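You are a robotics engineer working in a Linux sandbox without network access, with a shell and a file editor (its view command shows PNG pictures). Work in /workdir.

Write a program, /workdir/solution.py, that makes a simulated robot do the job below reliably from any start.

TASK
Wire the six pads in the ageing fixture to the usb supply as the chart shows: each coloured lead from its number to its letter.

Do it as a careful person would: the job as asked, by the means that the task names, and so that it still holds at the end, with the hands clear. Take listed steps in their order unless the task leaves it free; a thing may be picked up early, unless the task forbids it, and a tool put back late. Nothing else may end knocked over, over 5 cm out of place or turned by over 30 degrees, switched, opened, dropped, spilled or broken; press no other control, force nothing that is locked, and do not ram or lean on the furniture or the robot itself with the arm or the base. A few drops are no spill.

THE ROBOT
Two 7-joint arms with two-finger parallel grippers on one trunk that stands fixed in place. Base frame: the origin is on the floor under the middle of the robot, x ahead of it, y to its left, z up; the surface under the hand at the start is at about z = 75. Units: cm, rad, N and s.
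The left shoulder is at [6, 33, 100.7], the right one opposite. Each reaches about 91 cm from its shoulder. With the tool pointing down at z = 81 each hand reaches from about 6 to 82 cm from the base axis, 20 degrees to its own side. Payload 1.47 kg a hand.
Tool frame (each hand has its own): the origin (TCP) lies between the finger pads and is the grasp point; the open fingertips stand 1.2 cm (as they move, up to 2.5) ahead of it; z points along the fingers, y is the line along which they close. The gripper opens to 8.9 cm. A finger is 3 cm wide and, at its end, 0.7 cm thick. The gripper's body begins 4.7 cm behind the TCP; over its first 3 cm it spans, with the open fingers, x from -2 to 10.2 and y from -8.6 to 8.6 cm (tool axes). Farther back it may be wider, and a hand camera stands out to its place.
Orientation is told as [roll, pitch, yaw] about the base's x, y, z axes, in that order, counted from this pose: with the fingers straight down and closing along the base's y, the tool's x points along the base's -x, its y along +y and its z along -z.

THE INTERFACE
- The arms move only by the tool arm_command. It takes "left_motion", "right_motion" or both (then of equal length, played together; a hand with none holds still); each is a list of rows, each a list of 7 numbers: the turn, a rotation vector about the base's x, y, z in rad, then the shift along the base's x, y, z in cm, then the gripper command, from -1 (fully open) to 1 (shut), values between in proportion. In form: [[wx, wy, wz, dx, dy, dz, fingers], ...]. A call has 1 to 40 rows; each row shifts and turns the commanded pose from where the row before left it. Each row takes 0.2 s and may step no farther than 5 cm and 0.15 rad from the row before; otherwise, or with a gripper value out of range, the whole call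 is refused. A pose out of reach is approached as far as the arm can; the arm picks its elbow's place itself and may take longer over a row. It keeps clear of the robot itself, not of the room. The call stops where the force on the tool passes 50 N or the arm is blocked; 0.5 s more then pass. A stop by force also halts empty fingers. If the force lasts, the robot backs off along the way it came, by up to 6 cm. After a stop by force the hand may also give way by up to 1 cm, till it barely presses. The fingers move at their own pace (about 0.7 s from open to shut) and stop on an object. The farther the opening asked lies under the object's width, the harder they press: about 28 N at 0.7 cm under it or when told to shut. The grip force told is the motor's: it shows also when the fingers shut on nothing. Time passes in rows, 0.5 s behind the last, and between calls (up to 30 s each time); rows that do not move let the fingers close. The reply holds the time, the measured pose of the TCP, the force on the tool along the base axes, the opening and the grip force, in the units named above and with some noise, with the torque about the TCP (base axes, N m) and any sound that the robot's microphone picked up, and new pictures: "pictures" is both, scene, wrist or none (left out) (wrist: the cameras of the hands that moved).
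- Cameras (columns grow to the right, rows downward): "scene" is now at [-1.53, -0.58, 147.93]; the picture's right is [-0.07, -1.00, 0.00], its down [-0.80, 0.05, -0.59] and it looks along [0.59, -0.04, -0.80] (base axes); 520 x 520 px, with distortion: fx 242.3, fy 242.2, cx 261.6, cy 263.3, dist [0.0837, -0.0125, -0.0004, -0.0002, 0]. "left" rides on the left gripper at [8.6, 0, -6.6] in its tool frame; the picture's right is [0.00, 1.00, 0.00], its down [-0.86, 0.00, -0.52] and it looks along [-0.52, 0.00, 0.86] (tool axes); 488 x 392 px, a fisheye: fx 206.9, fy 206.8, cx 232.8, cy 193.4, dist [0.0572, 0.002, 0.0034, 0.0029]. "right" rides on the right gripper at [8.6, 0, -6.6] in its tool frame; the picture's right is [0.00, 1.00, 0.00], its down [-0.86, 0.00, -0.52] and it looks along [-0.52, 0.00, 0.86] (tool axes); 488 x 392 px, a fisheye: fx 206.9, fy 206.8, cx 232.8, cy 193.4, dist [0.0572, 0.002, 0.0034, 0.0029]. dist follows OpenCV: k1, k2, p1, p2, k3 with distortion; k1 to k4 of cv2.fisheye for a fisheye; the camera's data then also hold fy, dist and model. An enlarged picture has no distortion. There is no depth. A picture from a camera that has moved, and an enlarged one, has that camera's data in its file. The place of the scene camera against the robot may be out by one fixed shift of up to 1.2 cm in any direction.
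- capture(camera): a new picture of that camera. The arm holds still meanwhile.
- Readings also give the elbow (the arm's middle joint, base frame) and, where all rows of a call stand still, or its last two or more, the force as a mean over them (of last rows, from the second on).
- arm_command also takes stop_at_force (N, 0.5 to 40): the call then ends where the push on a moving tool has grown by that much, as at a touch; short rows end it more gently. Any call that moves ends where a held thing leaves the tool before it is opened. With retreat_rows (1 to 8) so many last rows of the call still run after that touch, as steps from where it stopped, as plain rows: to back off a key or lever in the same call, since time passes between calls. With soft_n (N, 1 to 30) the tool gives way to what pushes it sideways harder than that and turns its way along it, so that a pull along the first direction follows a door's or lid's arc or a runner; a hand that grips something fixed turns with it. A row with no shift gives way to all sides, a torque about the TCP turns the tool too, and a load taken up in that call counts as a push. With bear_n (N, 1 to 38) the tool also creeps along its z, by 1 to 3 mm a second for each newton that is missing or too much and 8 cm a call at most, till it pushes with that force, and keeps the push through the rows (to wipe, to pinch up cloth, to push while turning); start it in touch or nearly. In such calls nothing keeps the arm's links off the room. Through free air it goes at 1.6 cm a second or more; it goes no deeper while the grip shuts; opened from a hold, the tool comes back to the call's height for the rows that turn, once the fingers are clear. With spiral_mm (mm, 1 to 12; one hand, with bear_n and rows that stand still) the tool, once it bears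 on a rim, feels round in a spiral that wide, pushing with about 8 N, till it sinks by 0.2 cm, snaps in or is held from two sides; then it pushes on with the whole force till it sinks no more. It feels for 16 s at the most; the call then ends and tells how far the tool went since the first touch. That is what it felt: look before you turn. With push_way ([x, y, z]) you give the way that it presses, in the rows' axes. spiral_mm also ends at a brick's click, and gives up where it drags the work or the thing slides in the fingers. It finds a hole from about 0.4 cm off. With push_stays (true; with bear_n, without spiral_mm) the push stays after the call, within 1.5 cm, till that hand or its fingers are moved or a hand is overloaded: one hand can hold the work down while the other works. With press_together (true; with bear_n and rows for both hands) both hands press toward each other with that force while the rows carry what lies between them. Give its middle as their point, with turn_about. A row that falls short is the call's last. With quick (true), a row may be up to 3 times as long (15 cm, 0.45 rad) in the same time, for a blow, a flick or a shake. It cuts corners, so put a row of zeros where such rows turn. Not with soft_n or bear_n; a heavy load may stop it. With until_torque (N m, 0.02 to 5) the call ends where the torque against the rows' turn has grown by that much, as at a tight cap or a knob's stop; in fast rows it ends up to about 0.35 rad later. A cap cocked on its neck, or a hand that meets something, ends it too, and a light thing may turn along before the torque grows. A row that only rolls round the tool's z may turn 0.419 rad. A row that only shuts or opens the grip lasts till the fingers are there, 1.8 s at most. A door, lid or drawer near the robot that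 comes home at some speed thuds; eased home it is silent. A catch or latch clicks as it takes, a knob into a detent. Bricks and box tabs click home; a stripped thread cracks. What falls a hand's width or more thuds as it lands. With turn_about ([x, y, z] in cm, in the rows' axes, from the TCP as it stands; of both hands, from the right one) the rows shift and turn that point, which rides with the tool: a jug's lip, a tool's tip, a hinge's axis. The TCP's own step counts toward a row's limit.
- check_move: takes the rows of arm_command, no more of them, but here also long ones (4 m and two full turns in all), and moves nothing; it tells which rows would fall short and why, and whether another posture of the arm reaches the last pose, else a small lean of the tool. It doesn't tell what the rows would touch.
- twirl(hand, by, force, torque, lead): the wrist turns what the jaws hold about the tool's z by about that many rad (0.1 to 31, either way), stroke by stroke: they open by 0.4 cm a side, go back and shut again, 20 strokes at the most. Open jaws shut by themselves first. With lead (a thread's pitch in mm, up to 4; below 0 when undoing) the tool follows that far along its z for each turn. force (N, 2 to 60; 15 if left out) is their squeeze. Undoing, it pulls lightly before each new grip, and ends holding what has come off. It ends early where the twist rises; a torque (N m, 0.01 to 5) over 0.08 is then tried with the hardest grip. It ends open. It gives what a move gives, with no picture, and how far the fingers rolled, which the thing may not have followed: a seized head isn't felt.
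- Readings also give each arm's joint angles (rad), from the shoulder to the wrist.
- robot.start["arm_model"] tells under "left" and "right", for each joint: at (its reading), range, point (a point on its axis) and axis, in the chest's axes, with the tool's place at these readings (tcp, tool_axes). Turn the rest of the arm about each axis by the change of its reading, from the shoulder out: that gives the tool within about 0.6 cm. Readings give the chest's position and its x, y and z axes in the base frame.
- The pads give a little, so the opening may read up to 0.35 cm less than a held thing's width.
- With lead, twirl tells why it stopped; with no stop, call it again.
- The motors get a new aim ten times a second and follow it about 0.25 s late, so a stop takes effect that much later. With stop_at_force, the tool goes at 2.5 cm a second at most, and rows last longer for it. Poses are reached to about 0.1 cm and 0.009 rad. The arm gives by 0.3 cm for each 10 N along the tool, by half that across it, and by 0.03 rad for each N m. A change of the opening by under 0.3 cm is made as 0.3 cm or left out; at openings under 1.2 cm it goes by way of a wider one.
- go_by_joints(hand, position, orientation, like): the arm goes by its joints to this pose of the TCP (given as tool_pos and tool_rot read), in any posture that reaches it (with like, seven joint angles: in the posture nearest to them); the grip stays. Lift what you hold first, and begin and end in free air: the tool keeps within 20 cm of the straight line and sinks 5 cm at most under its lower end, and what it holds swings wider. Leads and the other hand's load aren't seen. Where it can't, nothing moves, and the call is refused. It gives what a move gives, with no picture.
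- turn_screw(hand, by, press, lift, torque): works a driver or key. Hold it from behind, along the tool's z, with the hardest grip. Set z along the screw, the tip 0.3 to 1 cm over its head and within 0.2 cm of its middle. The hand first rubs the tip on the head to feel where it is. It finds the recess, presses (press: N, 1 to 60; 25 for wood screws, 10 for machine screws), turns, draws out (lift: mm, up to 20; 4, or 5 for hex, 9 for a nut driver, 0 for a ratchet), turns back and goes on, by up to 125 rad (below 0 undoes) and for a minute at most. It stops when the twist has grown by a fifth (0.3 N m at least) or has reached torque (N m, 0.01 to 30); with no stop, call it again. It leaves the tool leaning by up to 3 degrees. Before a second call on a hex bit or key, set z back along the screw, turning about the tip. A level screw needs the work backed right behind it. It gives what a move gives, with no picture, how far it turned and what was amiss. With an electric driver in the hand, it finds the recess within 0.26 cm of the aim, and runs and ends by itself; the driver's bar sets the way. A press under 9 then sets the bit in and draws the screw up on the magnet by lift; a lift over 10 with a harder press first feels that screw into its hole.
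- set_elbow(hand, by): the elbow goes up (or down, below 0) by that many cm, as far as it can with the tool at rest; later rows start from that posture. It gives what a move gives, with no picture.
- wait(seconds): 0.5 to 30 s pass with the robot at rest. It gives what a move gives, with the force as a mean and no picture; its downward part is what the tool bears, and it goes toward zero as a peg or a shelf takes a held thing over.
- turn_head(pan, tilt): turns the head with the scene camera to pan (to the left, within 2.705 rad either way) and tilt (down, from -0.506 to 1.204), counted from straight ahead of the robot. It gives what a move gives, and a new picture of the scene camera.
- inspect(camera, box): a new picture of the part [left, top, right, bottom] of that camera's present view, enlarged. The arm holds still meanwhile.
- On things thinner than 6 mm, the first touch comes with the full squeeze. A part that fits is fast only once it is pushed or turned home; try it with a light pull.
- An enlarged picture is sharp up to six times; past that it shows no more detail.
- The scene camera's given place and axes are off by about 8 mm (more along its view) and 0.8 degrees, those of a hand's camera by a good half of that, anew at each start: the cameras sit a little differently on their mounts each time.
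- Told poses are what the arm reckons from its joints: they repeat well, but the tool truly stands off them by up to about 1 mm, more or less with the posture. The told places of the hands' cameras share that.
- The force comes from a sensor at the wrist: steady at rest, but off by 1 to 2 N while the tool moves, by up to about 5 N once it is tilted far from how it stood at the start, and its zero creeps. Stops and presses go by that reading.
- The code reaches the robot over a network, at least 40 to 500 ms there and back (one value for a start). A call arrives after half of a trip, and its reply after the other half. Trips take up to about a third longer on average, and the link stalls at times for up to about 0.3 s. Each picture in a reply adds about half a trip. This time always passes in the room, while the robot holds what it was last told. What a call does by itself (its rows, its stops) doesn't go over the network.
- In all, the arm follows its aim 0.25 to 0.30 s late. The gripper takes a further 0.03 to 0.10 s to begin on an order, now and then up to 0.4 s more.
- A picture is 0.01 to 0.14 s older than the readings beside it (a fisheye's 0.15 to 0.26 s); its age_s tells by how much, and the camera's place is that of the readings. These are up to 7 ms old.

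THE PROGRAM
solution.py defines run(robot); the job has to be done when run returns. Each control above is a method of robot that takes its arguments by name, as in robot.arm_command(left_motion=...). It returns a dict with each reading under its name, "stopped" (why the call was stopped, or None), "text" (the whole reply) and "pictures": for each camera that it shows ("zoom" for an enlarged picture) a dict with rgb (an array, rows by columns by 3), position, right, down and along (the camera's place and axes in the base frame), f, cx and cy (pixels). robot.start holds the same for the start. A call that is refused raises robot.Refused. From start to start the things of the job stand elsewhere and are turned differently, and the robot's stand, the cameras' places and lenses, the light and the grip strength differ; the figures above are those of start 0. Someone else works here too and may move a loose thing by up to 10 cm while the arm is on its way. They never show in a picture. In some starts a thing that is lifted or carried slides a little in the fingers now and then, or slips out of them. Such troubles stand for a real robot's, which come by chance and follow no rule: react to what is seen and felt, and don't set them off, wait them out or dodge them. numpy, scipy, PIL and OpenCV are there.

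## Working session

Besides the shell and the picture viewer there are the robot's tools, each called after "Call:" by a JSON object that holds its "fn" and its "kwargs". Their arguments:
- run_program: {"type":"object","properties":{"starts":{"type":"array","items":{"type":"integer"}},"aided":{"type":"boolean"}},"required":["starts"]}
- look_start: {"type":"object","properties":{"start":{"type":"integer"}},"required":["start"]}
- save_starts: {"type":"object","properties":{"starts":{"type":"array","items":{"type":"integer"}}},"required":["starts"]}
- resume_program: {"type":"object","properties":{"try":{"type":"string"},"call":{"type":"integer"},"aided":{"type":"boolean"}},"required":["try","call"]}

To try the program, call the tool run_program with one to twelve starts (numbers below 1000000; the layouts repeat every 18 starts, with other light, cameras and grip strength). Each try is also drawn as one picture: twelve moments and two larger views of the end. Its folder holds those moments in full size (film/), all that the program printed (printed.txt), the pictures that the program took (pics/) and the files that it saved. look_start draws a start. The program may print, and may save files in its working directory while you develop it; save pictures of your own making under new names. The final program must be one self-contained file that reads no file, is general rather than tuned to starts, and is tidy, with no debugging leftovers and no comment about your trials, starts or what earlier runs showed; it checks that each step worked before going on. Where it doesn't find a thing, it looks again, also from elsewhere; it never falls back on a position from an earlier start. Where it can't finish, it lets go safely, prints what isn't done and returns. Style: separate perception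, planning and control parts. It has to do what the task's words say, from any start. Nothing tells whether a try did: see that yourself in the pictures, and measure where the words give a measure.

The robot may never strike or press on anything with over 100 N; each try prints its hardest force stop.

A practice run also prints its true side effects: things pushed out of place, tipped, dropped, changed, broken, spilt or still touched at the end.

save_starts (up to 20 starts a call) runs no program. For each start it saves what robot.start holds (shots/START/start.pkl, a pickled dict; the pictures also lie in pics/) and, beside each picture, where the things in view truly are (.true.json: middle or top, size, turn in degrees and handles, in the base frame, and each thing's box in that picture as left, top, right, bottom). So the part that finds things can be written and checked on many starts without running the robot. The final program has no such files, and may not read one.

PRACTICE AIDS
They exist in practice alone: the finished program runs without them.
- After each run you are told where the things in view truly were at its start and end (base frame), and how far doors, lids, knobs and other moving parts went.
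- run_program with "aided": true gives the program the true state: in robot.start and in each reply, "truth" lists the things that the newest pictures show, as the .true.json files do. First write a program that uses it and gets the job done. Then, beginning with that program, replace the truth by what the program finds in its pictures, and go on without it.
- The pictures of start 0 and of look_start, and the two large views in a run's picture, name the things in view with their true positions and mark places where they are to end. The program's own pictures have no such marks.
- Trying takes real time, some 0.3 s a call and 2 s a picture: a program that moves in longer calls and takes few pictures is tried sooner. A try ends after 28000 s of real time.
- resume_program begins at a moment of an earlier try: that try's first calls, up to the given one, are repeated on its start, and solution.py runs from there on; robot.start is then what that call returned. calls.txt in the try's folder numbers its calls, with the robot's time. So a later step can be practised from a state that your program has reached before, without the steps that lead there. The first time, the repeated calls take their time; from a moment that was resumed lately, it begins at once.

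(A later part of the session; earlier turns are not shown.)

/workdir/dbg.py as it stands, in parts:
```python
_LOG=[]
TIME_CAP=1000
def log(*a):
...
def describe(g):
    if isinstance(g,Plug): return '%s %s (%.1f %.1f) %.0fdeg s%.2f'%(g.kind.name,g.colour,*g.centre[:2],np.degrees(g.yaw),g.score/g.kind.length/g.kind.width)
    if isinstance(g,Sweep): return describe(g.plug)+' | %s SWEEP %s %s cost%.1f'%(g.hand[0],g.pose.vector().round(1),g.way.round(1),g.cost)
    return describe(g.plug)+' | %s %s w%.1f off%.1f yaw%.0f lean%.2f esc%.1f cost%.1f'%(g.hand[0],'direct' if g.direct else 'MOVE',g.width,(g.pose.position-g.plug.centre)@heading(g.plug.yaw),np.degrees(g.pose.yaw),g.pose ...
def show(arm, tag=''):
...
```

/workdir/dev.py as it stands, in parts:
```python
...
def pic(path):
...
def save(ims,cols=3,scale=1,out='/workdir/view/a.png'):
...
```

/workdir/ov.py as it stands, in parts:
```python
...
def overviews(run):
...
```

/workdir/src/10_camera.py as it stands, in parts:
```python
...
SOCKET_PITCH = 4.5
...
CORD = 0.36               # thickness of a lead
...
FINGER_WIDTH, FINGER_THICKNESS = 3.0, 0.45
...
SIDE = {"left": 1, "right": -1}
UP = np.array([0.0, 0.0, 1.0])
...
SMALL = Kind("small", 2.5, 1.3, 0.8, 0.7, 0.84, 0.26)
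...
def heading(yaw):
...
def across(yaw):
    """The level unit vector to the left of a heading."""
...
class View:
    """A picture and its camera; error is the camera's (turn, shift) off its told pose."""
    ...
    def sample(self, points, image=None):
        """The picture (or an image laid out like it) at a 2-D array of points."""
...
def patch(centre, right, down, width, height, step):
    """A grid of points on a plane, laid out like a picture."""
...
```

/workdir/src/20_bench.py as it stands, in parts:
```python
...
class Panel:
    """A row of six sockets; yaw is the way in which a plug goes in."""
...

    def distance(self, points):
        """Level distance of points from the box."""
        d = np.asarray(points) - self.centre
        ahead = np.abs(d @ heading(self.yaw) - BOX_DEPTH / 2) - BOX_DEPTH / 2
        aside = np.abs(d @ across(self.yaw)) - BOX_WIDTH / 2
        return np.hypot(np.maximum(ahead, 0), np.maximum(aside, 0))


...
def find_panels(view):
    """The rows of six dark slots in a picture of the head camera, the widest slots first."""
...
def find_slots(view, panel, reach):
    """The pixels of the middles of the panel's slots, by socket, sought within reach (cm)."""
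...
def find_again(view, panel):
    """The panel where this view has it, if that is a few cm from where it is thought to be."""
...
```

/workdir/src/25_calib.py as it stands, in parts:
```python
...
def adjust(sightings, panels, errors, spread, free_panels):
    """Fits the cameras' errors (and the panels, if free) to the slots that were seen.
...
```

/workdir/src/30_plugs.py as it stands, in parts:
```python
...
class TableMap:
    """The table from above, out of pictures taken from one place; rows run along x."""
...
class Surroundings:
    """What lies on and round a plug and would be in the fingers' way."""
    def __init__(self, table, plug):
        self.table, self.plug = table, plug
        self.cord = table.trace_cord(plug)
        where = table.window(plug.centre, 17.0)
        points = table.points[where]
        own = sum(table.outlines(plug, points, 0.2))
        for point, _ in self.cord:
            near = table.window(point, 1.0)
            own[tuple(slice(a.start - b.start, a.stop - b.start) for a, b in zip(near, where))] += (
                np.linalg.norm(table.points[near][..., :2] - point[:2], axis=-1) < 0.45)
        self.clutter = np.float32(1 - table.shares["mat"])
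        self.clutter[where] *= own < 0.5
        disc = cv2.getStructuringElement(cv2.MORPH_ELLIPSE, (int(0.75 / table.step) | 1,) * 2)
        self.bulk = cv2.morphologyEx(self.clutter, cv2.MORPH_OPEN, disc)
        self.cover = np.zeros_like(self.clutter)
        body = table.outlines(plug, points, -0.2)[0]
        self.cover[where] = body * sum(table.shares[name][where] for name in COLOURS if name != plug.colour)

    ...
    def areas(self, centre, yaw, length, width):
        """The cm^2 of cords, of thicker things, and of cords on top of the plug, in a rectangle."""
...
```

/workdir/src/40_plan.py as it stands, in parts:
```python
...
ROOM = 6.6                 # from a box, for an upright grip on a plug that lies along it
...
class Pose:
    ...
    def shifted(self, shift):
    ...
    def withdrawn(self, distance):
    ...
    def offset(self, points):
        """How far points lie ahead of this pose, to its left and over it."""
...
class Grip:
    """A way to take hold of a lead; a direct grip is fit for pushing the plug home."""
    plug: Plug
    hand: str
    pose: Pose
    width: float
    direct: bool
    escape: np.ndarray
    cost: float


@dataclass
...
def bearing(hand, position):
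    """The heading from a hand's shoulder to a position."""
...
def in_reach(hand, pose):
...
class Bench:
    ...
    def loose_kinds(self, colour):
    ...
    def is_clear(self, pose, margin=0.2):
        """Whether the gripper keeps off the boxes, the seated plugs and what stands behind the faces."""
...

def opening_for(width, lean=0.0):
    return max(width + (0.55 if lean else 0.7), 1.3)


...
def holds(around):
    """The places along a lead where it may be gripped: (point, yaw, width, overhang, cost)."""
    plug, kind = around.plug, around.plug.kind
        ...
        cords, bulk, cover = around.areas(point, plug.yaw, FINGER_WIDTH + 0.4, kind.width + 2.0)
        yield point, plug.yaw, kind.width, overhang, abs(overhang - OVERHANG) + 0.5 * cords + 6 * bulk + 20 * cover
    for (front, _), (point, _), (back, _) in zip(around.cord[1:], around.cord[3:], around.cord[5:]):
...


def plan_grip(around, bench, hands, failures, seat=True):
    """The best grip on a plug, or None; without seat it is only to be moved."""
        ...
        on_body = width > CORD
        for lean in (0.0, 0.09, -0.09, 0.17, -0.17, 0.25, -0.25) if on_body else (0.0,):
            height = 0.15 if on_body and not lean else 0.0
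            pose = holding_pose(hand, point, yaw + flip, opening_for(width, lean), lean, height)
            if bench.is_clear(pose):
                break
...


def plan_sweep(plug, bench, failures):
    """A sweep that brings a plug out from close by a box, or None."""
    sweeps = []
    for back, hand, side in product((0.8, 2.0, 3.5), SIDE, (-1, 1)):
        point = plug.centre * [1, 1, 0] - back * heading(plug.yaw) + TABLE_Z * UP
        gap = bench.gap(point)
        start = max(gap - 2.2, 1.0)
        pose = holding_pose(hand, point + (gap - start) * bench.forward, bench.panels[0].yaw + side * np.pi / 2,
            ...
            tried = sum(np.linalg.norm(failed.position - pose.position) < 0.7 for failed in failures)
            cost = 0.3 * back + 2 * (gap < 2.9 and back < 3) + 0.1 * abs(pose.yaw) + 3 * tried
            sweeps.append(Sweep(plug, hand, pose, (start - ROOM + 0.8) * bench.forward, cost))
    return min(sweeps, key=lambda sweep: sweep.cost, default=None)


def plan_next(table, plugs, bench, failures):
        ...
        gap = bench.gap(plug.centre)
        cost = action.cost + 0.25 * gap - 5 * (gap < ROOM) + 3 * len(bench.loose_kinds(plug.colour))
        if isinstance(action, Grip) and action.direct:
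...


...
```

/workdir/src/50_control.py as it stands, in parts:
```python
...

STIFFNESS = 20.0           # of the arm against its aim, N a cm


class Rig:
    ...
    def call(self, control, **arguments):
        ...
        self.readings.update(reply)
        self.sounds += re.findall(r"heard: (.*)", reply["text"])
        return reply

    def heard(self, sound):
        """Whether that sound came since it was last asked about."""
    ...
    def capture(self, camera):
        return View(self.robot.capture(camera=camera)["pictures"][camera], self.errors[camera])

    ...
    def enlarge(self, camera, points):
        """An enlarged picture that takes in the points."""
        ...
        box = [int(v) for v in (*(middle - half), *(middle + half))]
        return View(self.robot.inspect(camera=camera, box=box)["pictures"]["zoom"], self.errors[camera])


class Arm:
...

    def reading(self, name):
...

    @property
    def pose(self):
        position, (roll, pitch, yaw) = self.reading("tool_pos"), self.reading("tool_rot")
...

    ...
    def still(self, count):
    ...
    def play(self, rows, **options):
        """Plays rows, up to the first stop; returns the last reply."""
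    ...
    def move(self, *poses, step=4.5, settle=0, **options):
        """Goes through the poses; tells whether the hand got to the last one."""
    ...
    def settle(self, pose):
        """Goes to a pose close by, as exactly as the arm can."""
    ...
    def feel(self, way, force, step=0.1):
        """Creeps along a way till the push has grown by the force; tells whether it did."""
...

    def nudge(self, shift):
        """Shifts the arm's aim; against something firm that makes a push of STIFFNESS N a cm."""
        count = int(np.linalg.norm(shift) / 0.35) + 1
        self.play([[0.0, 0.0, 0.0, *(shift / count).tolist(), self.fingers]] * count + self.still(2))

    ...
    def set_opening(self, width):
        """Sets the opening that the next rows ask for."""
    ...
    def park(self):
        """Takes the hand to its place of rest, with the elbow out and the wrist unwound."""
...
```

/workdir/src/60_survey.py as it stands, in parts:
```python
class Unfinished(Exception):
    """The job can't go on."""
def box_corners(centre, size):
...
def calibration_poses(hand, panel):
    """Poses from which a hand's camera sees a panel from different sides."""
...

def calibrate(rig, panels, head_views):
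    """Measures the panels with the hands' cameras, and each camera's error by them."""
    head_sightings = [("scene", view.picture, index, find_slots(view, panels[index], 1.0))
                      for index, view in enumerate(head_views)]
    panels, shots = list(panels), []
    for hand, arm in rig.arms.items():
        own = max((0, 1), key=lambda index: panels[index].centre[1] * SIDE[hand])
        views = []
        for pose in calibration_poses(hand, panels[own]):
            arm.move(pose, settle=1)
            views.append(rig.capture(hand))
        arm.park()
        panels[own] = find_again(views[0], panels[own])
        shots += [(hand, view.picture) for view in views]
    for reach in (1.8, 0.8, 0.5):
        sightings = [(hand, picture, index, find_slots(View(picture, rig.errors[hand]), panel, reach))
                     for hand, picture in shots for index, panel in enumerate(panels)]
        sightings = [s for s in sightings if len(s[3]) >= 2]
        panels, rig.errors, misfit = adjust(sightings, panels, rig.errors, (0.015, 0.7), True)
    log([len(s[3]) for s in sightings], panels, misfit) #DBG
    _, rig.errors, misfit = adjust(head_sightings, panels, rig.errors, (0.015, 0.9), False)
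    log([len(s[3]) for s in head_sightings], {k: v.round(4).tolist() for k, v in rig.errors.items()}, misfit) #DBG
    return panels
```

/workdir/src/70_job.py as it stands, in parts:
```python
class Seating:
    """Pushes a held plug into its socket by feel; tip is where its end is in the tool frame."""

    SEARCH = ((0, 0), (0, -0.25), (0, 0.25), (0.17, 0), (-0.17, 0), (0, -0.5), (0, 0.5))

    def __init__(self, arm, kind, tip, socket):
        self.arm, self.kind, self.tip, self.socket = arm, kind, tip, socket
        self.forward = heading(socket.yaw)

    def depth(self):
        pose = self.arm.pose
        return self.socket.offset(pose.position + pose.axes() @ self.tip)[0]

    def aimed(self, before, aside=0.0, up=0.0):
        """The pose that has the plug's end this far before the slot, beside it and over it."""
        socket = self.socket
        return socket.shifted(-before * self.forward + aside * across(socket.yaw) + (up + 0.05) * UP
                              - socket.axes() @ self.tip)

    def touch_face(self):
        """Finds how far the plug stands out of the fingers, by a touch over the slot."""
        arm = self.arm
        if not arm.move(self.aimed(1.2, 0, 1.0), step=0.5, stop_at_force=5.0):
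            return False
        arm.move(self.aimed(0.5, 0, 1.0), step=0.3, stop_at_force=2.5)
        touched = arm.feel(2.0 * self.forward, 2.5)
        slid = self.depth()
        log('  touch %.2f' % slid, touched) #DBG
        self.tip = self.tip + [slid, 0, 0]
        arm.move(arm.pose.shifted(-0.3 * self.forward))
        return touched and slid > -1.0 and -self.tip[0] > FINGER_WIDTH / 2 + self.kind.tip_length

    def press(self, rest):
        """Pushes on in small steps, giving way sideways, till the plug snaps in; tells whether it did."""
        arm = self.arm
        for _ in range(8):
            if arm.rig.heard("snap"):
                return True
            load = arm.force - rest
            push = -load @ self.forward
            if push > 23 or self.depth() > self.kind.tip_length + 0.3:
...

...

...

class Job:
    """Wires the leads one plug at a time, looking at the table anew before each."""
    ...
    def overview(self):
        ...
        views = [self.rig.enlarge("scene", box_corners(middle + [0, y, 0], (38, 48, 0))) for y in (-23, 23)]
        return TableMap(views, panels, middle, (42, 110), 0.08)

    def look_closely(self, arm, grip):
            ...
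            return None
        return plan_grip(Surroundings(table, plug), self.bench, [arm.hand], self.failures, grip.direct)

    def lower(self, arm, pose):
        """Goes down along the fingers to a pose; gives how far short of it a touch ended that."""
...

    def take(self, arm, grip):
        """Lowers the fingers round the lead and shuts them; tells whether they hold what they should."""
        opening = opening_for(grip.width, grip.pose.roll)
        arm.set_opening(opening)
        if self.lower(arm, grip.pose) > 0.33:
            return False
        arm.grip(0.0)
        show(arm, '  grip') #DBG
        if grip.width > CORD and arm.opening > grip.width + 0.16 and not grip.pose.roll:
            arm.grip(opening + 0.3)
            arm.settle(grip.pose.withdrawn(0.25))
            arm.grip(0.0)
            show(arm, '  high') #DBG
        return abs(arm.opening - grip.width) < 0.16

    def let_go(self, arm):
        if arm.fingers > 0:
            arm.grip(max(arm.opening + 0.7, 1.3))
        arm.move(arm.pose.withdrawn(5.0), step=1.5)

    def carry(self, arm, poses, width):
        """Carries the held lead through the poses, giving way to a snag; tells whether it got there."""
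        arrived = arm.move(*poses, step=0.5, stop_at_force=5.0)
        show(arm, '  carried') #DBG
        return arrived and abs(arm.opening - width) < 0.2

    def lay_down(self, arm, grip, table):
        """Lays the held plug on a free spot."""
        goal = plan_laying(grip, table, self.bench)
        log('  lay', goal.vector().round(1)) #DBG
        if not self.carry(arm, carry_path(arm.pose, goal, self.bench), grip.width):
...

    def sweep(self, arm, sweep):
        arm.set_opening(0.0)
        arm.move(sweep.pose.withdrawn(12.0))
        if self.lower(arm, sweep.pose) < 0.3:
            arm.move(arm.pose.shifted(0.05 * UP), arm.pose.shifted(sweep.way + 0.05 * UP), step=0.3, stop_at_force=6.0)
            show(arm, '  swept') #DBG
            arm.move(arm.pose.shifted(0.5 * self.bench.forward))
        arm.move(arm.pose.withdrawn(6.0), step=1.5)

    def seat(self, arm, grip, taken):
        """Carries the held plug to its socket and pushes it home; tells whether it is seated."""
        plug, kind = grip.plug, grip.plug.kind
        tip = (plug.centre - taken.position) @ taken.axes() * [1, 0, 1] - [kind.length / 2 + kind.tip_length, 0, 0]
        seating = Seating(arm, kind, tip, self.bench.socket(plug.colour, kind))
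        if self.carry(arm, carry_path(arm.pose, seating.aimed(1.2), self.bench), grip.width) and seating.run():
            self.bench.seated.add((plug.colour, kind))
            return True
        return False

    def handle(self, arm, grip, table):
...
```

View /workdir/view/a.png

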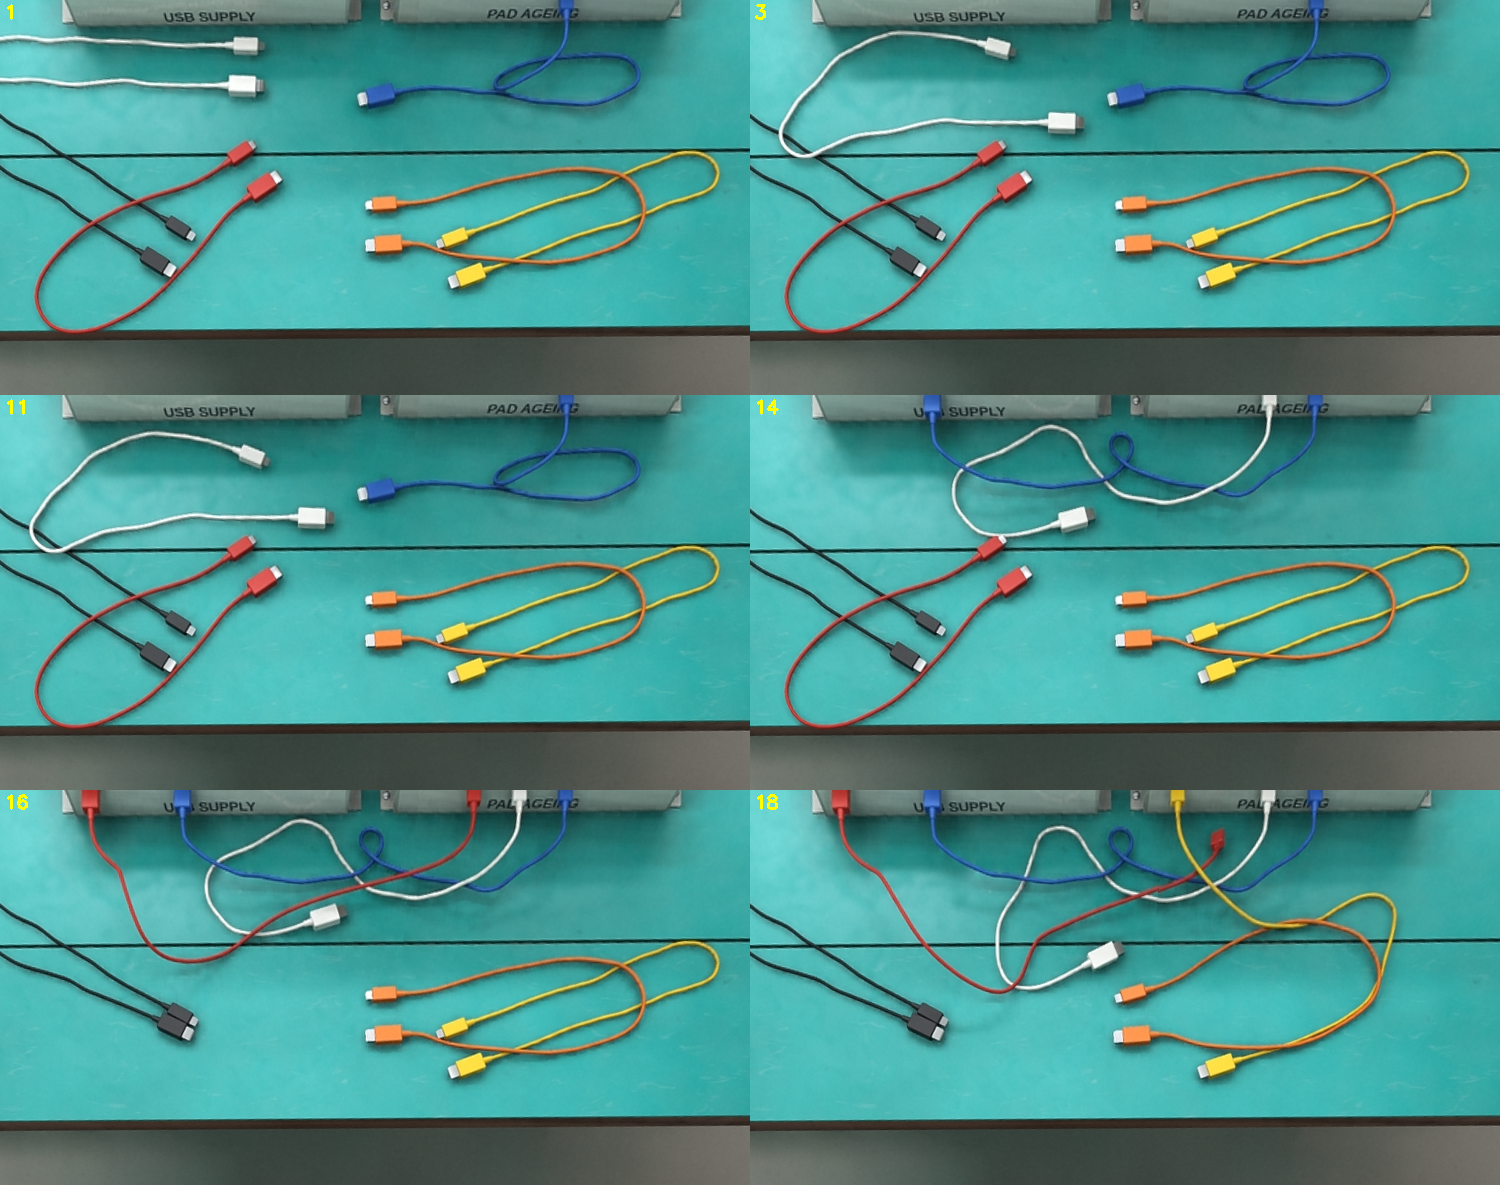

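```bash
cd /workdir && ls runs/017_start3 runs/017_start3/film; ls runs/017_start3/pics | grep png | tail -22 | tr '\n' ' '; python3 - <<'E'
from ov import *
o=overviews('017_start3')
ims=[]
for k in (16,17,18):
    v=View(pic(o[k][0])); P=patch(np.array([54,-15,79.3]),np.array([0,-1.,0]),np.array([-1.,0,0]),26,16,0.05); ims.append(v.sample(P))
os.remove('view/a.png'); save(ims,3,1)
E
```

```text
runs/017_start3:
calls.txt
film
film.png
log.txt
pics
printed.txt
solution.py

runs/017_start3/film:
00_0s.png
01_38s.png
02_83s.png
03_126s.png
04_177s.png
05_261s.png
06_328s.png
07_469s.png
08_645s.png
09_806s.png
10_943s.png
11_1067s.png
361_zoom.png 368_zoom.png 375_zoom.png 380_zoom.png 393_zoom.png 394_zoom.png 396_zoom.png 422_zoom.png 423_zoom.png 425_zoom.png 452_zoom.png 453_zoom.png 455_zoom.png 477_zoom.png 488_zoom.png 498_zoom.png 509_zoom.png 521_zoom.png 530_zoom.png 534_zoom.png 543_zoom.png 544_zoom.png 
```

View /workdir/view/a.png

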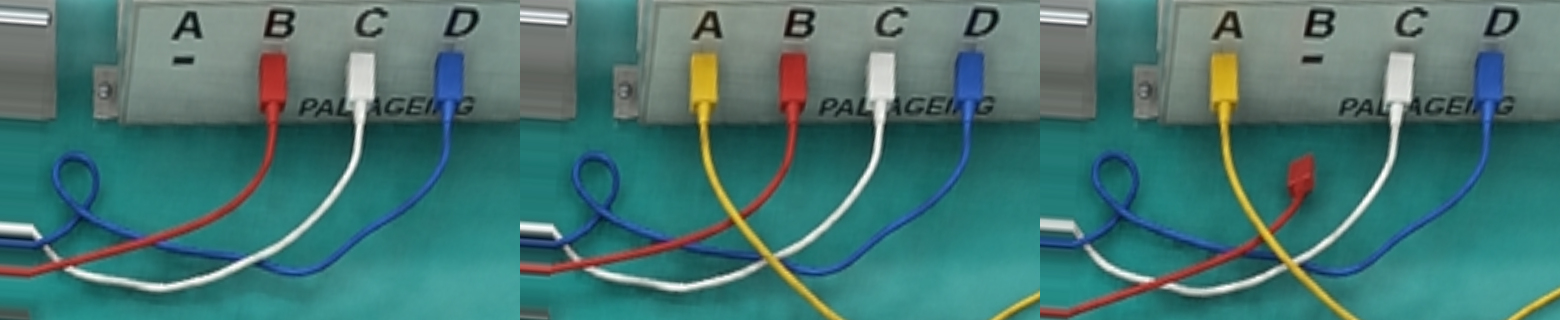

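```bash
cd /workdir && python3 - <<'E'
from ov import *
import PIL.Image as I
ims=[np.array(I.open(f).convert('RGB').resize((520,520))) for f in ['runs/017_start3/pics/452_zoom.png','runs/017_start3/pics/455_zoom.png','runs/017_start3/pics/477_zoom.png']]
f=I.open('runs/017_start3/film/10_943s.png').convert('RGB'); print(f.size); ims.append(np.array(f.resize((520,520))))
os.remove('view/a.png'); save(ims,4,0.8)
E
sed -n '405,430p' runs/017_start3/calls.txt | tr '\n' ';'
```

```text
(640, 400)
405 913.9 s arm_command;406 916.5 s arm_command;407 917.8 s arm_command;408 921.7 s arm_command;409 928.1 s arm_command;410 929.6 s arm_command;411 931.3 s arm_command;412 934.3 s arm_command;413 935.5 s arm_command;414 936.9 s arm_command;415 938.2 s arm_command;416 940.3 s arm_command;417 941.8 s arm_command;418 943.4 s arm_command;419 945.0 s arm_command;420 946.6 s arm_command;421 948.1 s arm_command;422 950.1 s arm_command;423 951.9 s arm_command;424 952.3 s inspect;425 954.8 s arm_command;426 956.4 s arm_command;427 957.9 s arm_command;428 960.4 s arm_command;429 961.5 s arm_command;430 963.1 s arm_command;
```

View /workdir/view/a.png

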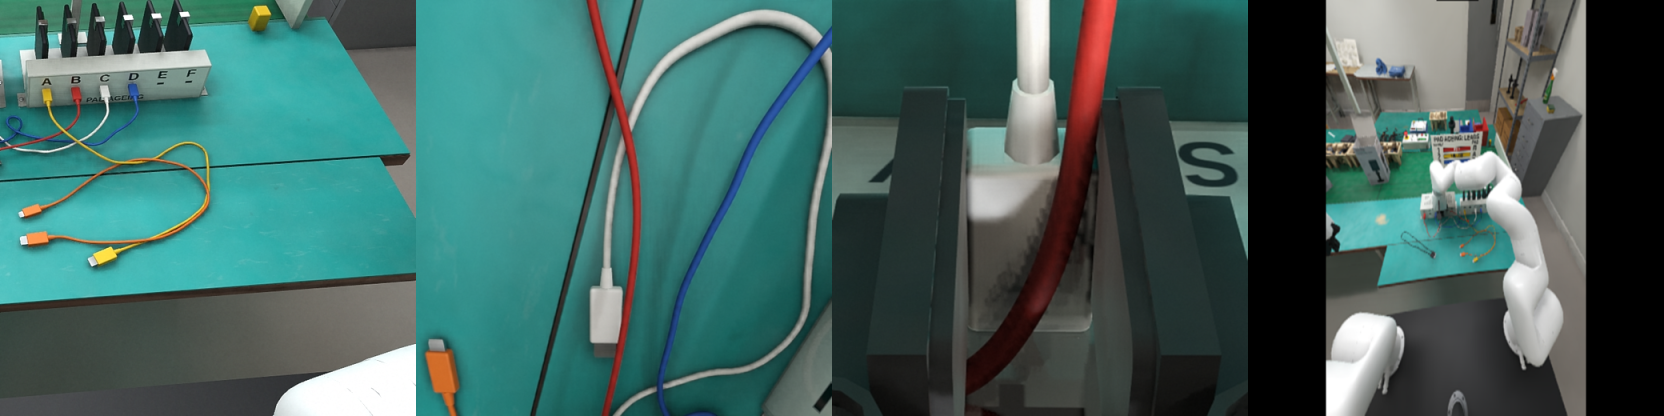

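```bash
cd /workdir
python3 - <<'E'
s=open('src/60_survey.py').read()
a=s.index('def calibrate(')
s=s[:a]+'''def calibrate(rig, panels, head_views):
    """Measures the panels with the hands' cameras, and each camera's error by them."""
    def sight(index, panel, reach):
        found = [(hand, picture, index, find_slots(View(picture, rig.errors[hand]), panel, reach))
                 for hand, picture in shots]
        return [sighting for sighting in found if len(sighting[3]) >= 2]

    head_sightings = [("scene", view.picture, index, find_slots(view, panels[index], 1.0))
                      for index, view in enumerate(head_views)]
    spacing = np.linalg.norm(panels[0].centre - panels[1].centre)
    panels, shots = list(panels), []
    for hand, arm in rig.arms.items():
        own = max((0, 1), key=lambda index: panels[index].centre[1] * SIDE[hand])
        views = []
        for pose in calibration_poses(hand, panels[own]):
            arm.move(pose, settle=1)
            views.append(rig.capture(hand))
        arm.park()
        panels[own] = find_again(views[0], panels[own])
        shots += [(hand, view.picture) for view in views]
    for reach in (1.8, 0.8, 0.5):
        if reach == 0.5:
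            panels = [max(panel.with_neighbours(), key=lambda row: sum(len(s[3]) for s in sight(0, row, reach)))
                      for panel in panels]
        sightings = sight(0, panels[0], reach) + sight(1, panels[1], reach)
        panels, rig.errors, misfit = adjust(sightings, panels, rig.errors, (0.015, 0.7), True)
    log([len(s[3]) for s in sightings], [[*p.centre.round(2).tolist(), round(p.yaw, 3)] for p in panels], '%.3f' % misfit, spacing) #DBG
    if misfit > 0.1 or abs(np.linalg.norm(panels[0].centre - panels[1].centre) - spacing) > 2.0:
        raise Unfinished("the sockets could not be measured")
    _, rig.errors, misfit = adjust(head_sightings, panels, rig.errors, (0.015, 0.9), False)
    log([len(s[3]) for s in head_sightings], {k: v.round(4).tolist() for k, v in rig.errors.items()}, misfit) #DBG
    return panels


'''
open('src/60_survey.py','w').write(s)
s=open('src/20_bench.py').read()
s=s.replace('''    def distance(self, points):''','''    def with_neighbours(self):
        """This row, and the two that it could be mistaken for: one socket to either side."""
        return [Panel(self.centre + n * SOCKET_PITCH * across(self.yaw), self.yaw) for n in (0, -1, 1)]

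    def distance(self, points):''')
open('src/20_bench.py','w').write(s)

s=open('src/50_control.py').read()
s=s.replace('''STIFFNESS = 20.0           # of the arm against its aim, N a cm
''','''STIFFNESS = np.array([[25.0, 0.0, -9.5], [0.0, 13.0, 0.0], [-9.5, 0.0, 17.0]])   # N/cm: outward, sideways, up
''')
s=s.replace('''    def nudge(self, shift):
        """Shifts the arm's aim; against something firm that makes a push of STIFFNESS N a cm."""
        count = int(np.linalg.norm(shift) / 0.35) + 1
''','''    def press(self, force, shift=0.0):
        """Shifts the arm's aim, and further by as much as adds that force against something firm."""
        yaw = bearing(self.hand, self.pose.position)
        axes = np.array([heading(yaw), across(yaw), UP])
        shift = shift + np.linalg.solve(STIFFNESS, axes @ force) @ axes
        count = int(np.linalg.norm(shift) / 0.35) + 1
''')
s=s.replace('''        self.sounds += re.findall(r"heard: (.*)", reply["text"])
''','''        self.sounds += re.findall(r"heard: (.*)", reply["text"])
        if re.findall(r"heard: (?!snap)", reply["text"]) or reply.get("stopped") and not arguments.get("stop_at_force"): log('  !!', reply.get('time'), control, re.findall(r"heard: (.*)", reply["text"]), reply.get("stopped")) #DBG
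''')
s=s.replace('''View(self.robot.capture(camera=camera)["pictures"]''','''View(self.call("capture", camera=camera)["pictures"]''')
s=s.replace('''View(self.robot.inspect(camera=camera, box=box)["pictures"]''','''View(self.call("inspect", camera=camera, box=box)["pictures"]''')
open('src/50_control.py','w').write(s)

s=open('src/40_plan.py').read()
s=s.replace('''    escape: np.ndarray
    cost: float
''','''    escape: np.ndarray
    cost: float
    entry: np.ndarray = None
''')
s=s.replace("(0.0, 0.09, -0.09, 0.17, -0.17, 0.25, -0.25)","(0.0, 0.09, -0.09, 0.17, -0.17)")
s=s.replace('''def opening_for(width, lean=0.0):
    return max(width + (0.55 if lean else 0.7), 1.3)
''','''def opening_for(width):
    return max(width + 0.65, 1.3)
''').replace("opening_for(width, lean), lean","opening_for(width), lean")
s=s.replace("0.5 * cords + 6 * bulk + 20 * cover","0.4 * cords + 6 * bulk + 3 * cover")
s=s.replace('''def plan_sweep(plug, bench, failures):''','''def plan_entry(around, grip, bench):
    """Where, from the grip's pose, the fingers come down so that no other cord gets between them."""
    forward, aside, options = heading(grip.pose.yaw), across(grip.pose.yaw), []
    over = grip.plug.kind.height * UP
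    for entry in (np.zeros(3), *(side * way + rise for side in (-1, 1) for way, rise in (
            (2.2 * forward, 0.4 * UP), (3.6 * forward, 0.4 * UP), (1.6 * aside, over), (3.0 * aside, over)))):
        pose = grip.pose.shifted(entry)
        if not entry.any() or in_reach(grip.hand, pose) and bench.is_clear(pose):
            cords, bulk, _ = around.areas(pose.withdrawn(-2.2).position + 0.3 * forward, pose.yaw,
                                          FINGER_WIDTH + 0.8, grip.width + 2.0)
            options.append((cords + 5 * bulk + 0.08 * np.linalg.norm(entry) + 0.15 * entry.any(), entry))
    return min(options, key=lambda option: option[0])[1]


def plan_sweep(plug, bench, failures):''')
s=s.replace('''    for back, hand, side in product((0.8, 2.0, 3.5), SIDE, (-1, 1)):''','''    for back, hand, side in product((0.3, 1.5, 3.0), SIDE, (-1, 1)):''')
s=s.replace("start = max(gap - 2.2, 1.0)","start = max(gap - 2.6, 0.85)")
s=s.replace("cost = 0.3 * back + 2 * (gap < 2.9 and back < 3) + 0.1","cost = 0.3 * back + 0.1")
s=s.replace("(start - ROOM + 0.8) * bench.forward","(start - ROOM + 1.2) * bench.forward")
s=s.replace("cost = action.cost + 0.25 * gap - 5 * (gap < ROOM) + 3 * len(bench.loose_kinds(plug.colour))","cost = action.cost + 0.5 * gap - 6 * (gap < ROOM) + 6 * len(bench.loose_kinds(plug.colour))")
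open('src/40_plan.py','w').write(s)

s=open('src/30_plugs.py').read()
s=s.replace('''        self.clutter = np.float32(1 - table.shares["mat"])
        self.clutter[where] *= own < 0.5
''','''        self.clutter = np.float32(1 - table.shares["mat"])
        self.clutter[where] *= own < 0.5
''')
open('src/30_plugs.py','w').write(s)

s=open('src/70_job.py').read()
a=s.index('class Seating'); b=s.index('class Job')
s='''class Seating:
    """Pushes a held plug into its socket by feel; tip is where its end is in the tool frame."""

    SEARCH = ((0, 0), (0, 0.22), (-0.15, 0), (0.15, 0), (0, -0.22), (-0.15, 0.22), (0.15, 0.22), (0, 0.45),
              (-0.15, -0.22), (0.15, -0.22), (0, -0.45), (-0.15, 0.45), (0.15, 0.45), (0, 0.7))

    def __init__(self, arm, kind, tip, socket):
        self.arm, self.kind, self.tip, self.socket = arm, kind, tip, socket
        self.forward = heading(socket.yaw)
        self.rest = arm.force

    def place(self):
        """How deep in the slot the plug's end is, how far to its left and over it."""
        pose = self.arm.pose
        return self.socket.offset(pose.position + pose.axes() @ self.tip)

    def aimed(self, before, aside=0.0, up=0.0):
        """The pose that has the plug's end this far before the slot, beside it and over it."""
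        socket = self.socket
        return socket.shifted(-before * self.forward + aside * across(socket.yaw) + (up + 0.03) * UP
                              - socket.axes() @ self.tip)

    def bear(self, push, shift=0.0):
        """Makes the load on the plug a straight push of this size."""
        self.arm.press(push * self.forward + self.arm.force - self.rest, shift)
        log('  bear', push, self.place().round(2), (self.arm.force - self.rest).round(1), self.arm.reading('wrist_torque'), self.arm.opening, self.arm.rig.sounds) #DBG

    def touch_face(self):
        """Finds how far the plug stands out of the fingers, by a touch over the slot."""
        arm = self.arm
        if not arm.move(self.aimed(1.2, 0, 1.0), step=0.5, stop_at_force=5.0):
            return False
        touched = arm.feel(2.8 * self.forward, 2.5, step=0.15)
        slid = self.place()[0]
        log('  touch %.2f' % slid, touched) #DBG
        self.tip = self.tip + [slid, 0, 0]
        arm.move(arm.pose.shifted(-0.3 * self.forward))
        return touched and slid > -1.0 and -self.tip[0] > FINGER_WIDTH / 2 + self.kind.tip_length

    def push_home(self):
        """Pushes harder step by step, rocking the plug if it binds; tells whether it snapped in."""
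        arm = self.arm
        for push, rock in ((14, 0), (17, 0), (19, 0), (20, 0), (20, -0.1), (21, 0.18), (22, -0.26), (24, 0)):
            if arm.rig.heard("snap"):
                return True
            if self.place()[0] > self.kind.tip_length + 0.3:
                return False
            if rock:
                arm.rock(rock * across(self.socket.yaw), self.tip)
            self.bear(push)
        return arm.rig.heard("snap")

    def holds_fast(self):
        """Tries the plug with a light pull."""
        depth = self.place()[0]
        self.bear(-2.5)
        return self.place()[0] > depth - 0.2

    def run(self):
        """Tells whether the plug is seated; if not, it is held clear of the socket."""
        arm, jams = self.arm, 0
        if not self.touch_face():
            return False
        arm.rig.heard("snap")
        for aside, up in self.SEARCH:
            arm.settle(self.aimed(0.3, aside, up))
            self.rest = arm.force
            log('  probe', aside, up, self.place().round(2)) #DBG
            self.bear(10, -self.place()[0] * self.forward)
            entered = self.place()[0] > 0.09
            if entered and self.push_home() and self.holds_fast():
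                return True
            if entered or (aside, up) == (0, 0.45): arm.rig.enlarge(arm.hand, box_corners(self.socket.position - 1.5 * self.forward, (5, 3, 2))) #DBG
            arm.press(arm.force - self.rest, -(self.place()[0] + 0.3) * self.forward)
            jams += entered
            if arm.opening < 0.5 or jams == 2 or entered and not self.touch_face():
                break
        return False


'''+s[b:]
s=s.replace('''        return TableMap(views, panels, middle, (42, 110), 0.08)
''','''        for colour, kind in list(self.bench.seated):
            if any(self.bench.wiring[colour, kind] in find_slots(view, panels[kind is SMALL], 0.5) for view in views):
                log('  OUT', colour, kind.name) #DBG
                self.bench.seated.remove((colour, kind))
        return TableMap(views, panels, middle, (42, 110), 0.08)
''')
s=s.replace('''        return plan_grip(Surroundings(table, plug), self.bench, [arm.hand], self.failures, grip.direct)
''','''        around = Surroundings(table, plug)
        grip = plan_grip(around, self.bench, [arm.hand], self.failures, grip.direct or not grip.cost < 0)
        return grip and replace(grip, entry=plan_entry(around, grip, self.bench))
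'''.replace("grip.direct or not grip.cost < 0","grip.direct"))
a=s.index('    def lower('); b=s.index('    def let_go')
s=s[:a]+'''    def take(self, arm, grip):
        """Lowers the fingers round the lead and shuts them; tells whether they hold what they should."""
        pose, opening = grip.pose, opening_for(grip.width)
        arm.set_opening(opening)
        landing = pose.shifted(grip.entry)
        if not arm.move(landing.withdrawn(6.0), landing.withdrawn(2.5), step=3.0):
            return False
        if grip.entry.any():
            over = pose.shifted(grip.entry[2] * UP)
            if not arm.move(landing, over, step=0.3, stop_at_force=5.0):
                show(arm, '  entry failed') #DBG
                return False
            arm.settle(over)
        else:
            arm.settle(pose.withdrawn(1.3))
        onto_table = grip.width == CORD or pose.roll != 0
        arm.feel(pose.withdrawn(-0.15 * onto_table).position - arm.pose.position, 2.5, step=0.2)
        show(arm, '  down %.2f' % (arm.pose.position[2] - pose.position[2])) #DBG
        if arm.pose.position[2] > pose.position[2] + 0.33:
            return False
        arm.grip(0.0)
        show(arm, '  grip') #DBG
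        if arm.opening > grip.width + 0.16 and not onto_table:
            arm.grip(opening + 0.3)
            arm.settle(pose.withdrawn(0.25))
            arm.grip(0.0)
            show(arm, '  high') #DBG
        return abs(arm.opening - grip.width) < 0.16

'''+s[b:]
a=s.index('    def sweep('); b=s.index('    def seat(')
s=s[:a]+'''    def sweep(self, arm, sweep):
        """Brings the shut fingertips straight down behind a plug and draws it out from the box."""
        arm.set_opening(0.0)
        if not arm.move(sweep.pose.withdrawn(12.0), sweep.pose.withdrawn(4.0).shifted(2.5 * UP)):
            return
        arm.move(sweep.pose.shifted(2.0 * UP), step=0.4, stop_at_force=4.0)
        arm.settle(sweep.pose.shifted(1.3 * UP))
        arm.feel(-1.5 * UP, 2.5, step=0.2)
        show(arm, '  down %.2f' % (arm.pose.position[2] - sweep.pose.position[2])) #DBG
        if arm.pose.position[2] < sweep.pose.position[2] + 0.6:
            arm.move(arm.pose.shifted(sweep.way), step=0.3, stop_at_force=8.0)
            show(arm, '  swept') #DBG
            arm.move(arm.pose.shifted(0.6 * self.bench.forward))
        arm.move(arm.pose.shifted(2.0 * UP), arm.pose.withdrawn(8.0), step=1.5)

'''+s[b:]
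s=s.replace('''            self.bench.seated.add((plug.colour, kind))
''','''            self.bench.seated.add((plug.colour, kind))
            panel = self.bench.panels[kind is SMALL]
            panel.centre = panel.centre + 0.6 * seating.place()[1] * across(panel.yaw)
''')
open('src/70_job.py','w').write(s)
s=open('src/50_control.py').read()
s=s.replace('''    @property
    def force(self):''','''    def rock(self, turn, point):
        """Turns the tool a little about a point, which is given in the tool frame."""
        rows = [[*(turn / 5).tolist(), 0.0, 0.0, 0.0, self.fingers]] * 5
        self.play(rows + self.still(2), turn_about=(self.pose.axes() @ point).tolist())

    @property
    def force(self):''')
open('src/50_control.py','w').write(s)
s=open('dbg.py').read()
s=s.replace("esc%.1f cost%.1f'%","esc%.1f cost%.1f entry%s'%").replace("np.linalg.norm(g.escape),g.cost)","np.linalg.norm(g.escape),g.cost,'' if g.entry is None else g.pose.offset(g.pose.position+g.entry).round(1))").replace("TIME_CAP=1000","TIME_CAP=1100")
open('dbg.py','w').write(s)
E
./build.sh dbg.py && python3 t7.py 0 1 2 3 4 5 6 7 8 9 10 11 12 13 14 15 16 17; grep -n "opening_for" src/*.py; ls runs/017_start0/pics | head -40 | tr '\n' ' '
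```

```text
0 1.0s sblu:r-0.17 wblu:rM swhi:r0.17 sred:r wred:l wwhi:l sora:r wora:l syel:r wyel:l wbla:r sbla:r
1 1.0s wblu:r sblu:rS0.50 wred:l sred:r swhi:r0.17 wwhi:r sora:r wora:r syel:r wyel:l wbla:r sbla:r
2 0.9s wwhi:rM sora:r wblu:l sblu:rS0.50 wora:r wred:l sred:r syel:r wyel:l sbla:r wbla:r NONE
3 1.0s sblu:r-0.17 wwhi:rM0.09 wblu:l sred:r wred:l wora:l sora:r syel:l wyel:l sbla:r wbla:r NONE
4 1.0s wwhi:rM swhi:rS0.50 sora:r wora:l sblu:lM-0.09 wred:l sred:r wblu:l wbla:r sbla:r syel:l wyel:l
5 1.1s sblu:r-0.17 wblu:l wwhi:rM0.09 swhi:lS-0.50 sred:r wred:l syel:l wyel:l wbla:r sbla:r sora:r wora:l
6 1.1s wwhi:l swhi:rS0.50 sblu:lM-0.17 wblu:l sora:r wora:l wred:l sred:r syel:l wyel:l wbla:r sbla:r
7 0.9s sblu:l-0.17 wblu:l swhi:r0.09 wwhi:r sora:r sred:r wred:l wora:l syel:l wyel:l wbla:r sbla:r
8 1.0s sred:rM0.17 wred:l sblu:lM-0.17 sora:r wora:l swhi:r0.17 wwhi:l wblu:l syel:l wyel:l wbla:r sbla:r
9 0.9s sblu:r-0.17 wwhi:rM swhi:lS-0.50 sora:r wora:l wred:l wblu:l sred:r syel:l wyel:l wbla:r sbla:r
10 1.0s swhi:lM0.17 wwhi:l sblu:lM-0.17 wblu:l sred:r wred:l syel:l wora:l sora:r wbla:l sbla:r wyel:l
11 1.0s swhi:r0.17 sblu:r wblu:l wwhi:r sora:r wora:l sred:r wred:l syel:l wyel:l wbla:r sbla:r
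12 1.0s wwhi:rM swhi:rS0.50 sblu:lM-0.17 wblu:l sora:l sred:r wred:l wora:l syel:l wyel:l wbla:r sbla:r
13 0.9s sblu:r-0.17 sora:r swhi:r0.17 wwhi:rM wora:r wblu:rM wred:l sred:r wbla:r sbla:r syel:r wyel:rM
14 1.0s wwhi:rM swhi:rS0.50 sblu:r-0.17 wblu:r sora:r wora:l syel:r wyel:l wred:l sred:r wbla:r sbla:r
15 1.0s wred:l sora:r wora:l wyel:l syel:l wblu:l sblu:rS0.50 swhi:r0.17 wwhi:r sred:r wbla:r sbla:r
16 0.9s sblu:r-0.17 sred:rM0.17 wred:rM wblu:rM swhi:r0.17 wwhi:l syel:r wyel:l sora:r wora:r wbla:rM sbla:r
17 1.0s sblu:lM-0.17 wwhi:r swhi:rS0.50 wblu:l sred:r wred:l sora:r wora:l syel:l wyel:l wbla:r sbla:r
src/40_plan.py:134:def opening_for(width):
src/40_plan.py:167:            pose = holding_pose(hand, point, yaw + flip, opening_for(width), lean, height)
src/70_job.py:101:        arm.set_opening(opening_for(grip.width))
src/70_job.py:119:        pose, opening = grip.pose, opening_for(grip.width)
000_left.json 000_left.png 000_right.json 000_right.png 000_scene.json 000_scene.png 004_zoom.json 004_zoom.png 005_zoom.json 005_zoom.png 006_zoom.json 006_zoom.png 007_zoom.json 007_zoom.png 010_left.json 010_left.png 012_left.json 012_left.png 015_left.json 015_left.png 017_left.json 017_left.png 020_left.json 020_left.png 022_left.json 022_left.png 026_right.json 026_right.png 029_right.json 029_right.png 031_right.json 031_right.png 034_right.json 034_right.png 036_right.json 036_right.png 039_right.json 039_right.png 041_zoom.json 041_zoom.png 
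```

```bash
cd /workdir && cat > t8.py <<'E'
from dev import *
import sys,time
import dev
def log(*a): print(*a)
dev.log=log
class A:
    def move(s,*a,**k): pass
    def park(s): pass
class R:
    def __init__(s,run):
        s.errors={c:np.zeros(6) for c in('scene','left','right')}; s.arms={'left':A(),'right':A()}
        s.p={h:[f for f in sorted(glob.glob(f'runs/{run}/pics/*_{h}.png'))][1:7] for h in s.arms}
    def capture(s,h): return View(pic(s.p[h].pop(0)),s.errors[h])
for run in sys.argv[1:]:
    zs=[View(pic(z)) for z in sorted(glob.glob(f'runs/{run}/pics/*zoom.png'))[:3]]
    ps=find_panels(zs[0]); print([p.centre.round(2) for p in ps]); t=time.time()
    calibrate(R(run),ps,zs[1:3]); print(time.time()-t)
E
python3 t8.py 017_start0 017_start3 014_start0; rm view/a.png; python3 t6.py 15 8 16 13
```

```text
[array([63.93, 11.74, 79.2 ]), array([ 64.25, -21.12,  79.2 ])]
[6, 4, 6, 5, 6, 5, 3, 4, 5, 6, 5, 5, 5, 5, 4] [[63.52, 10.5, 79.22, np.float64(-0.001)], [63.39, -22.46, 79.21, np.float64(-0.005)]] 0.024 32.869834218423854
[6, 6] {'scene': [-0.0027, 0.0057, 0.0111, 0.632, 0.1533, -0.6209], 'left': [0.0061, -0.002, -0.0045, -0.1167, 0.0042, -0.6667], 'right': [0.0001, -0.0151, 0.0037, 0.5746, 0.1351, 1.301]} 0.01403583994391852
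4.914228677749634
[array([58.89, 10.18, 79.2 ]), array([ 59.22, -22.23,  79.2 ])]
[6, 5, 5, 5, 5, 6, 4, 4, 6, 6, 5, 5, 5, 6, 5] [[58.44, 10.46, 79.22, np.float64(0.004)], [58.48, -22.47, 79.19, np.float64(-0.002)]] 0.029 32.4118281098862
[6, 6] {'scene': [-0.003, -0.0015, 0.0073, 0.0965, 0.104, -1.7975], 'left': [-0.0005, -0.0021, -0.0025, -0.2574, 0.1849, -0.1645], 'right': [-0.0009, 0.0009, -0.0041, -0.3327, 0.449, -0.3435]} 0.0175269727764696
4.055750608444214
[array([63.93, 11.75, 79.2 ]), array([ 64.24, -21.12,  79.2 ])]
[6, 4, 6, 5, 6, 5, 3, 3, 5, 2, 6, 5, 5, 5, 5, 4] [[63.53, 10.44, 79.23, np.float64(-0.004)], [63.4, -22.49, 79.22, np.float64(-0.007)]] 0.025 32.873145838680124
[6, 6] {'scene': [-0.0026, 0.0062, 0.0114, 0.6236, 0.1409, -0.5537], 'left': [0.0036, -0.003, -0.003, -0.1396, -0.056, -0.6712], 'right': [0.0024, -0.0171, 0.0035, 0.5913, 0.1958, 1.2858]} 0.016419151213607076
4.812047719955444
15 12 4.4s [-0.96 -0.72  1.29] [0.23 0.24 2.01] minscore 1.27 [3.5, 5.2, 7.6]
8 12 4.0s [-1.81  0.46  0.36] [0.27 0.28 2.54] minscore 0.94 [3.4, 4.7, 5.0]
16 12 5.4s [ 1.69 -0.15  0.49] [0.33 0.24 2.78] minscore 0.95 [4.2, 4.7, 5.9]
13 12 4.7s [1.87 1.7  0.25] [0.41 0.26 2.84] minscore 1.00 [4.5, 5.4, 8.5]
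```

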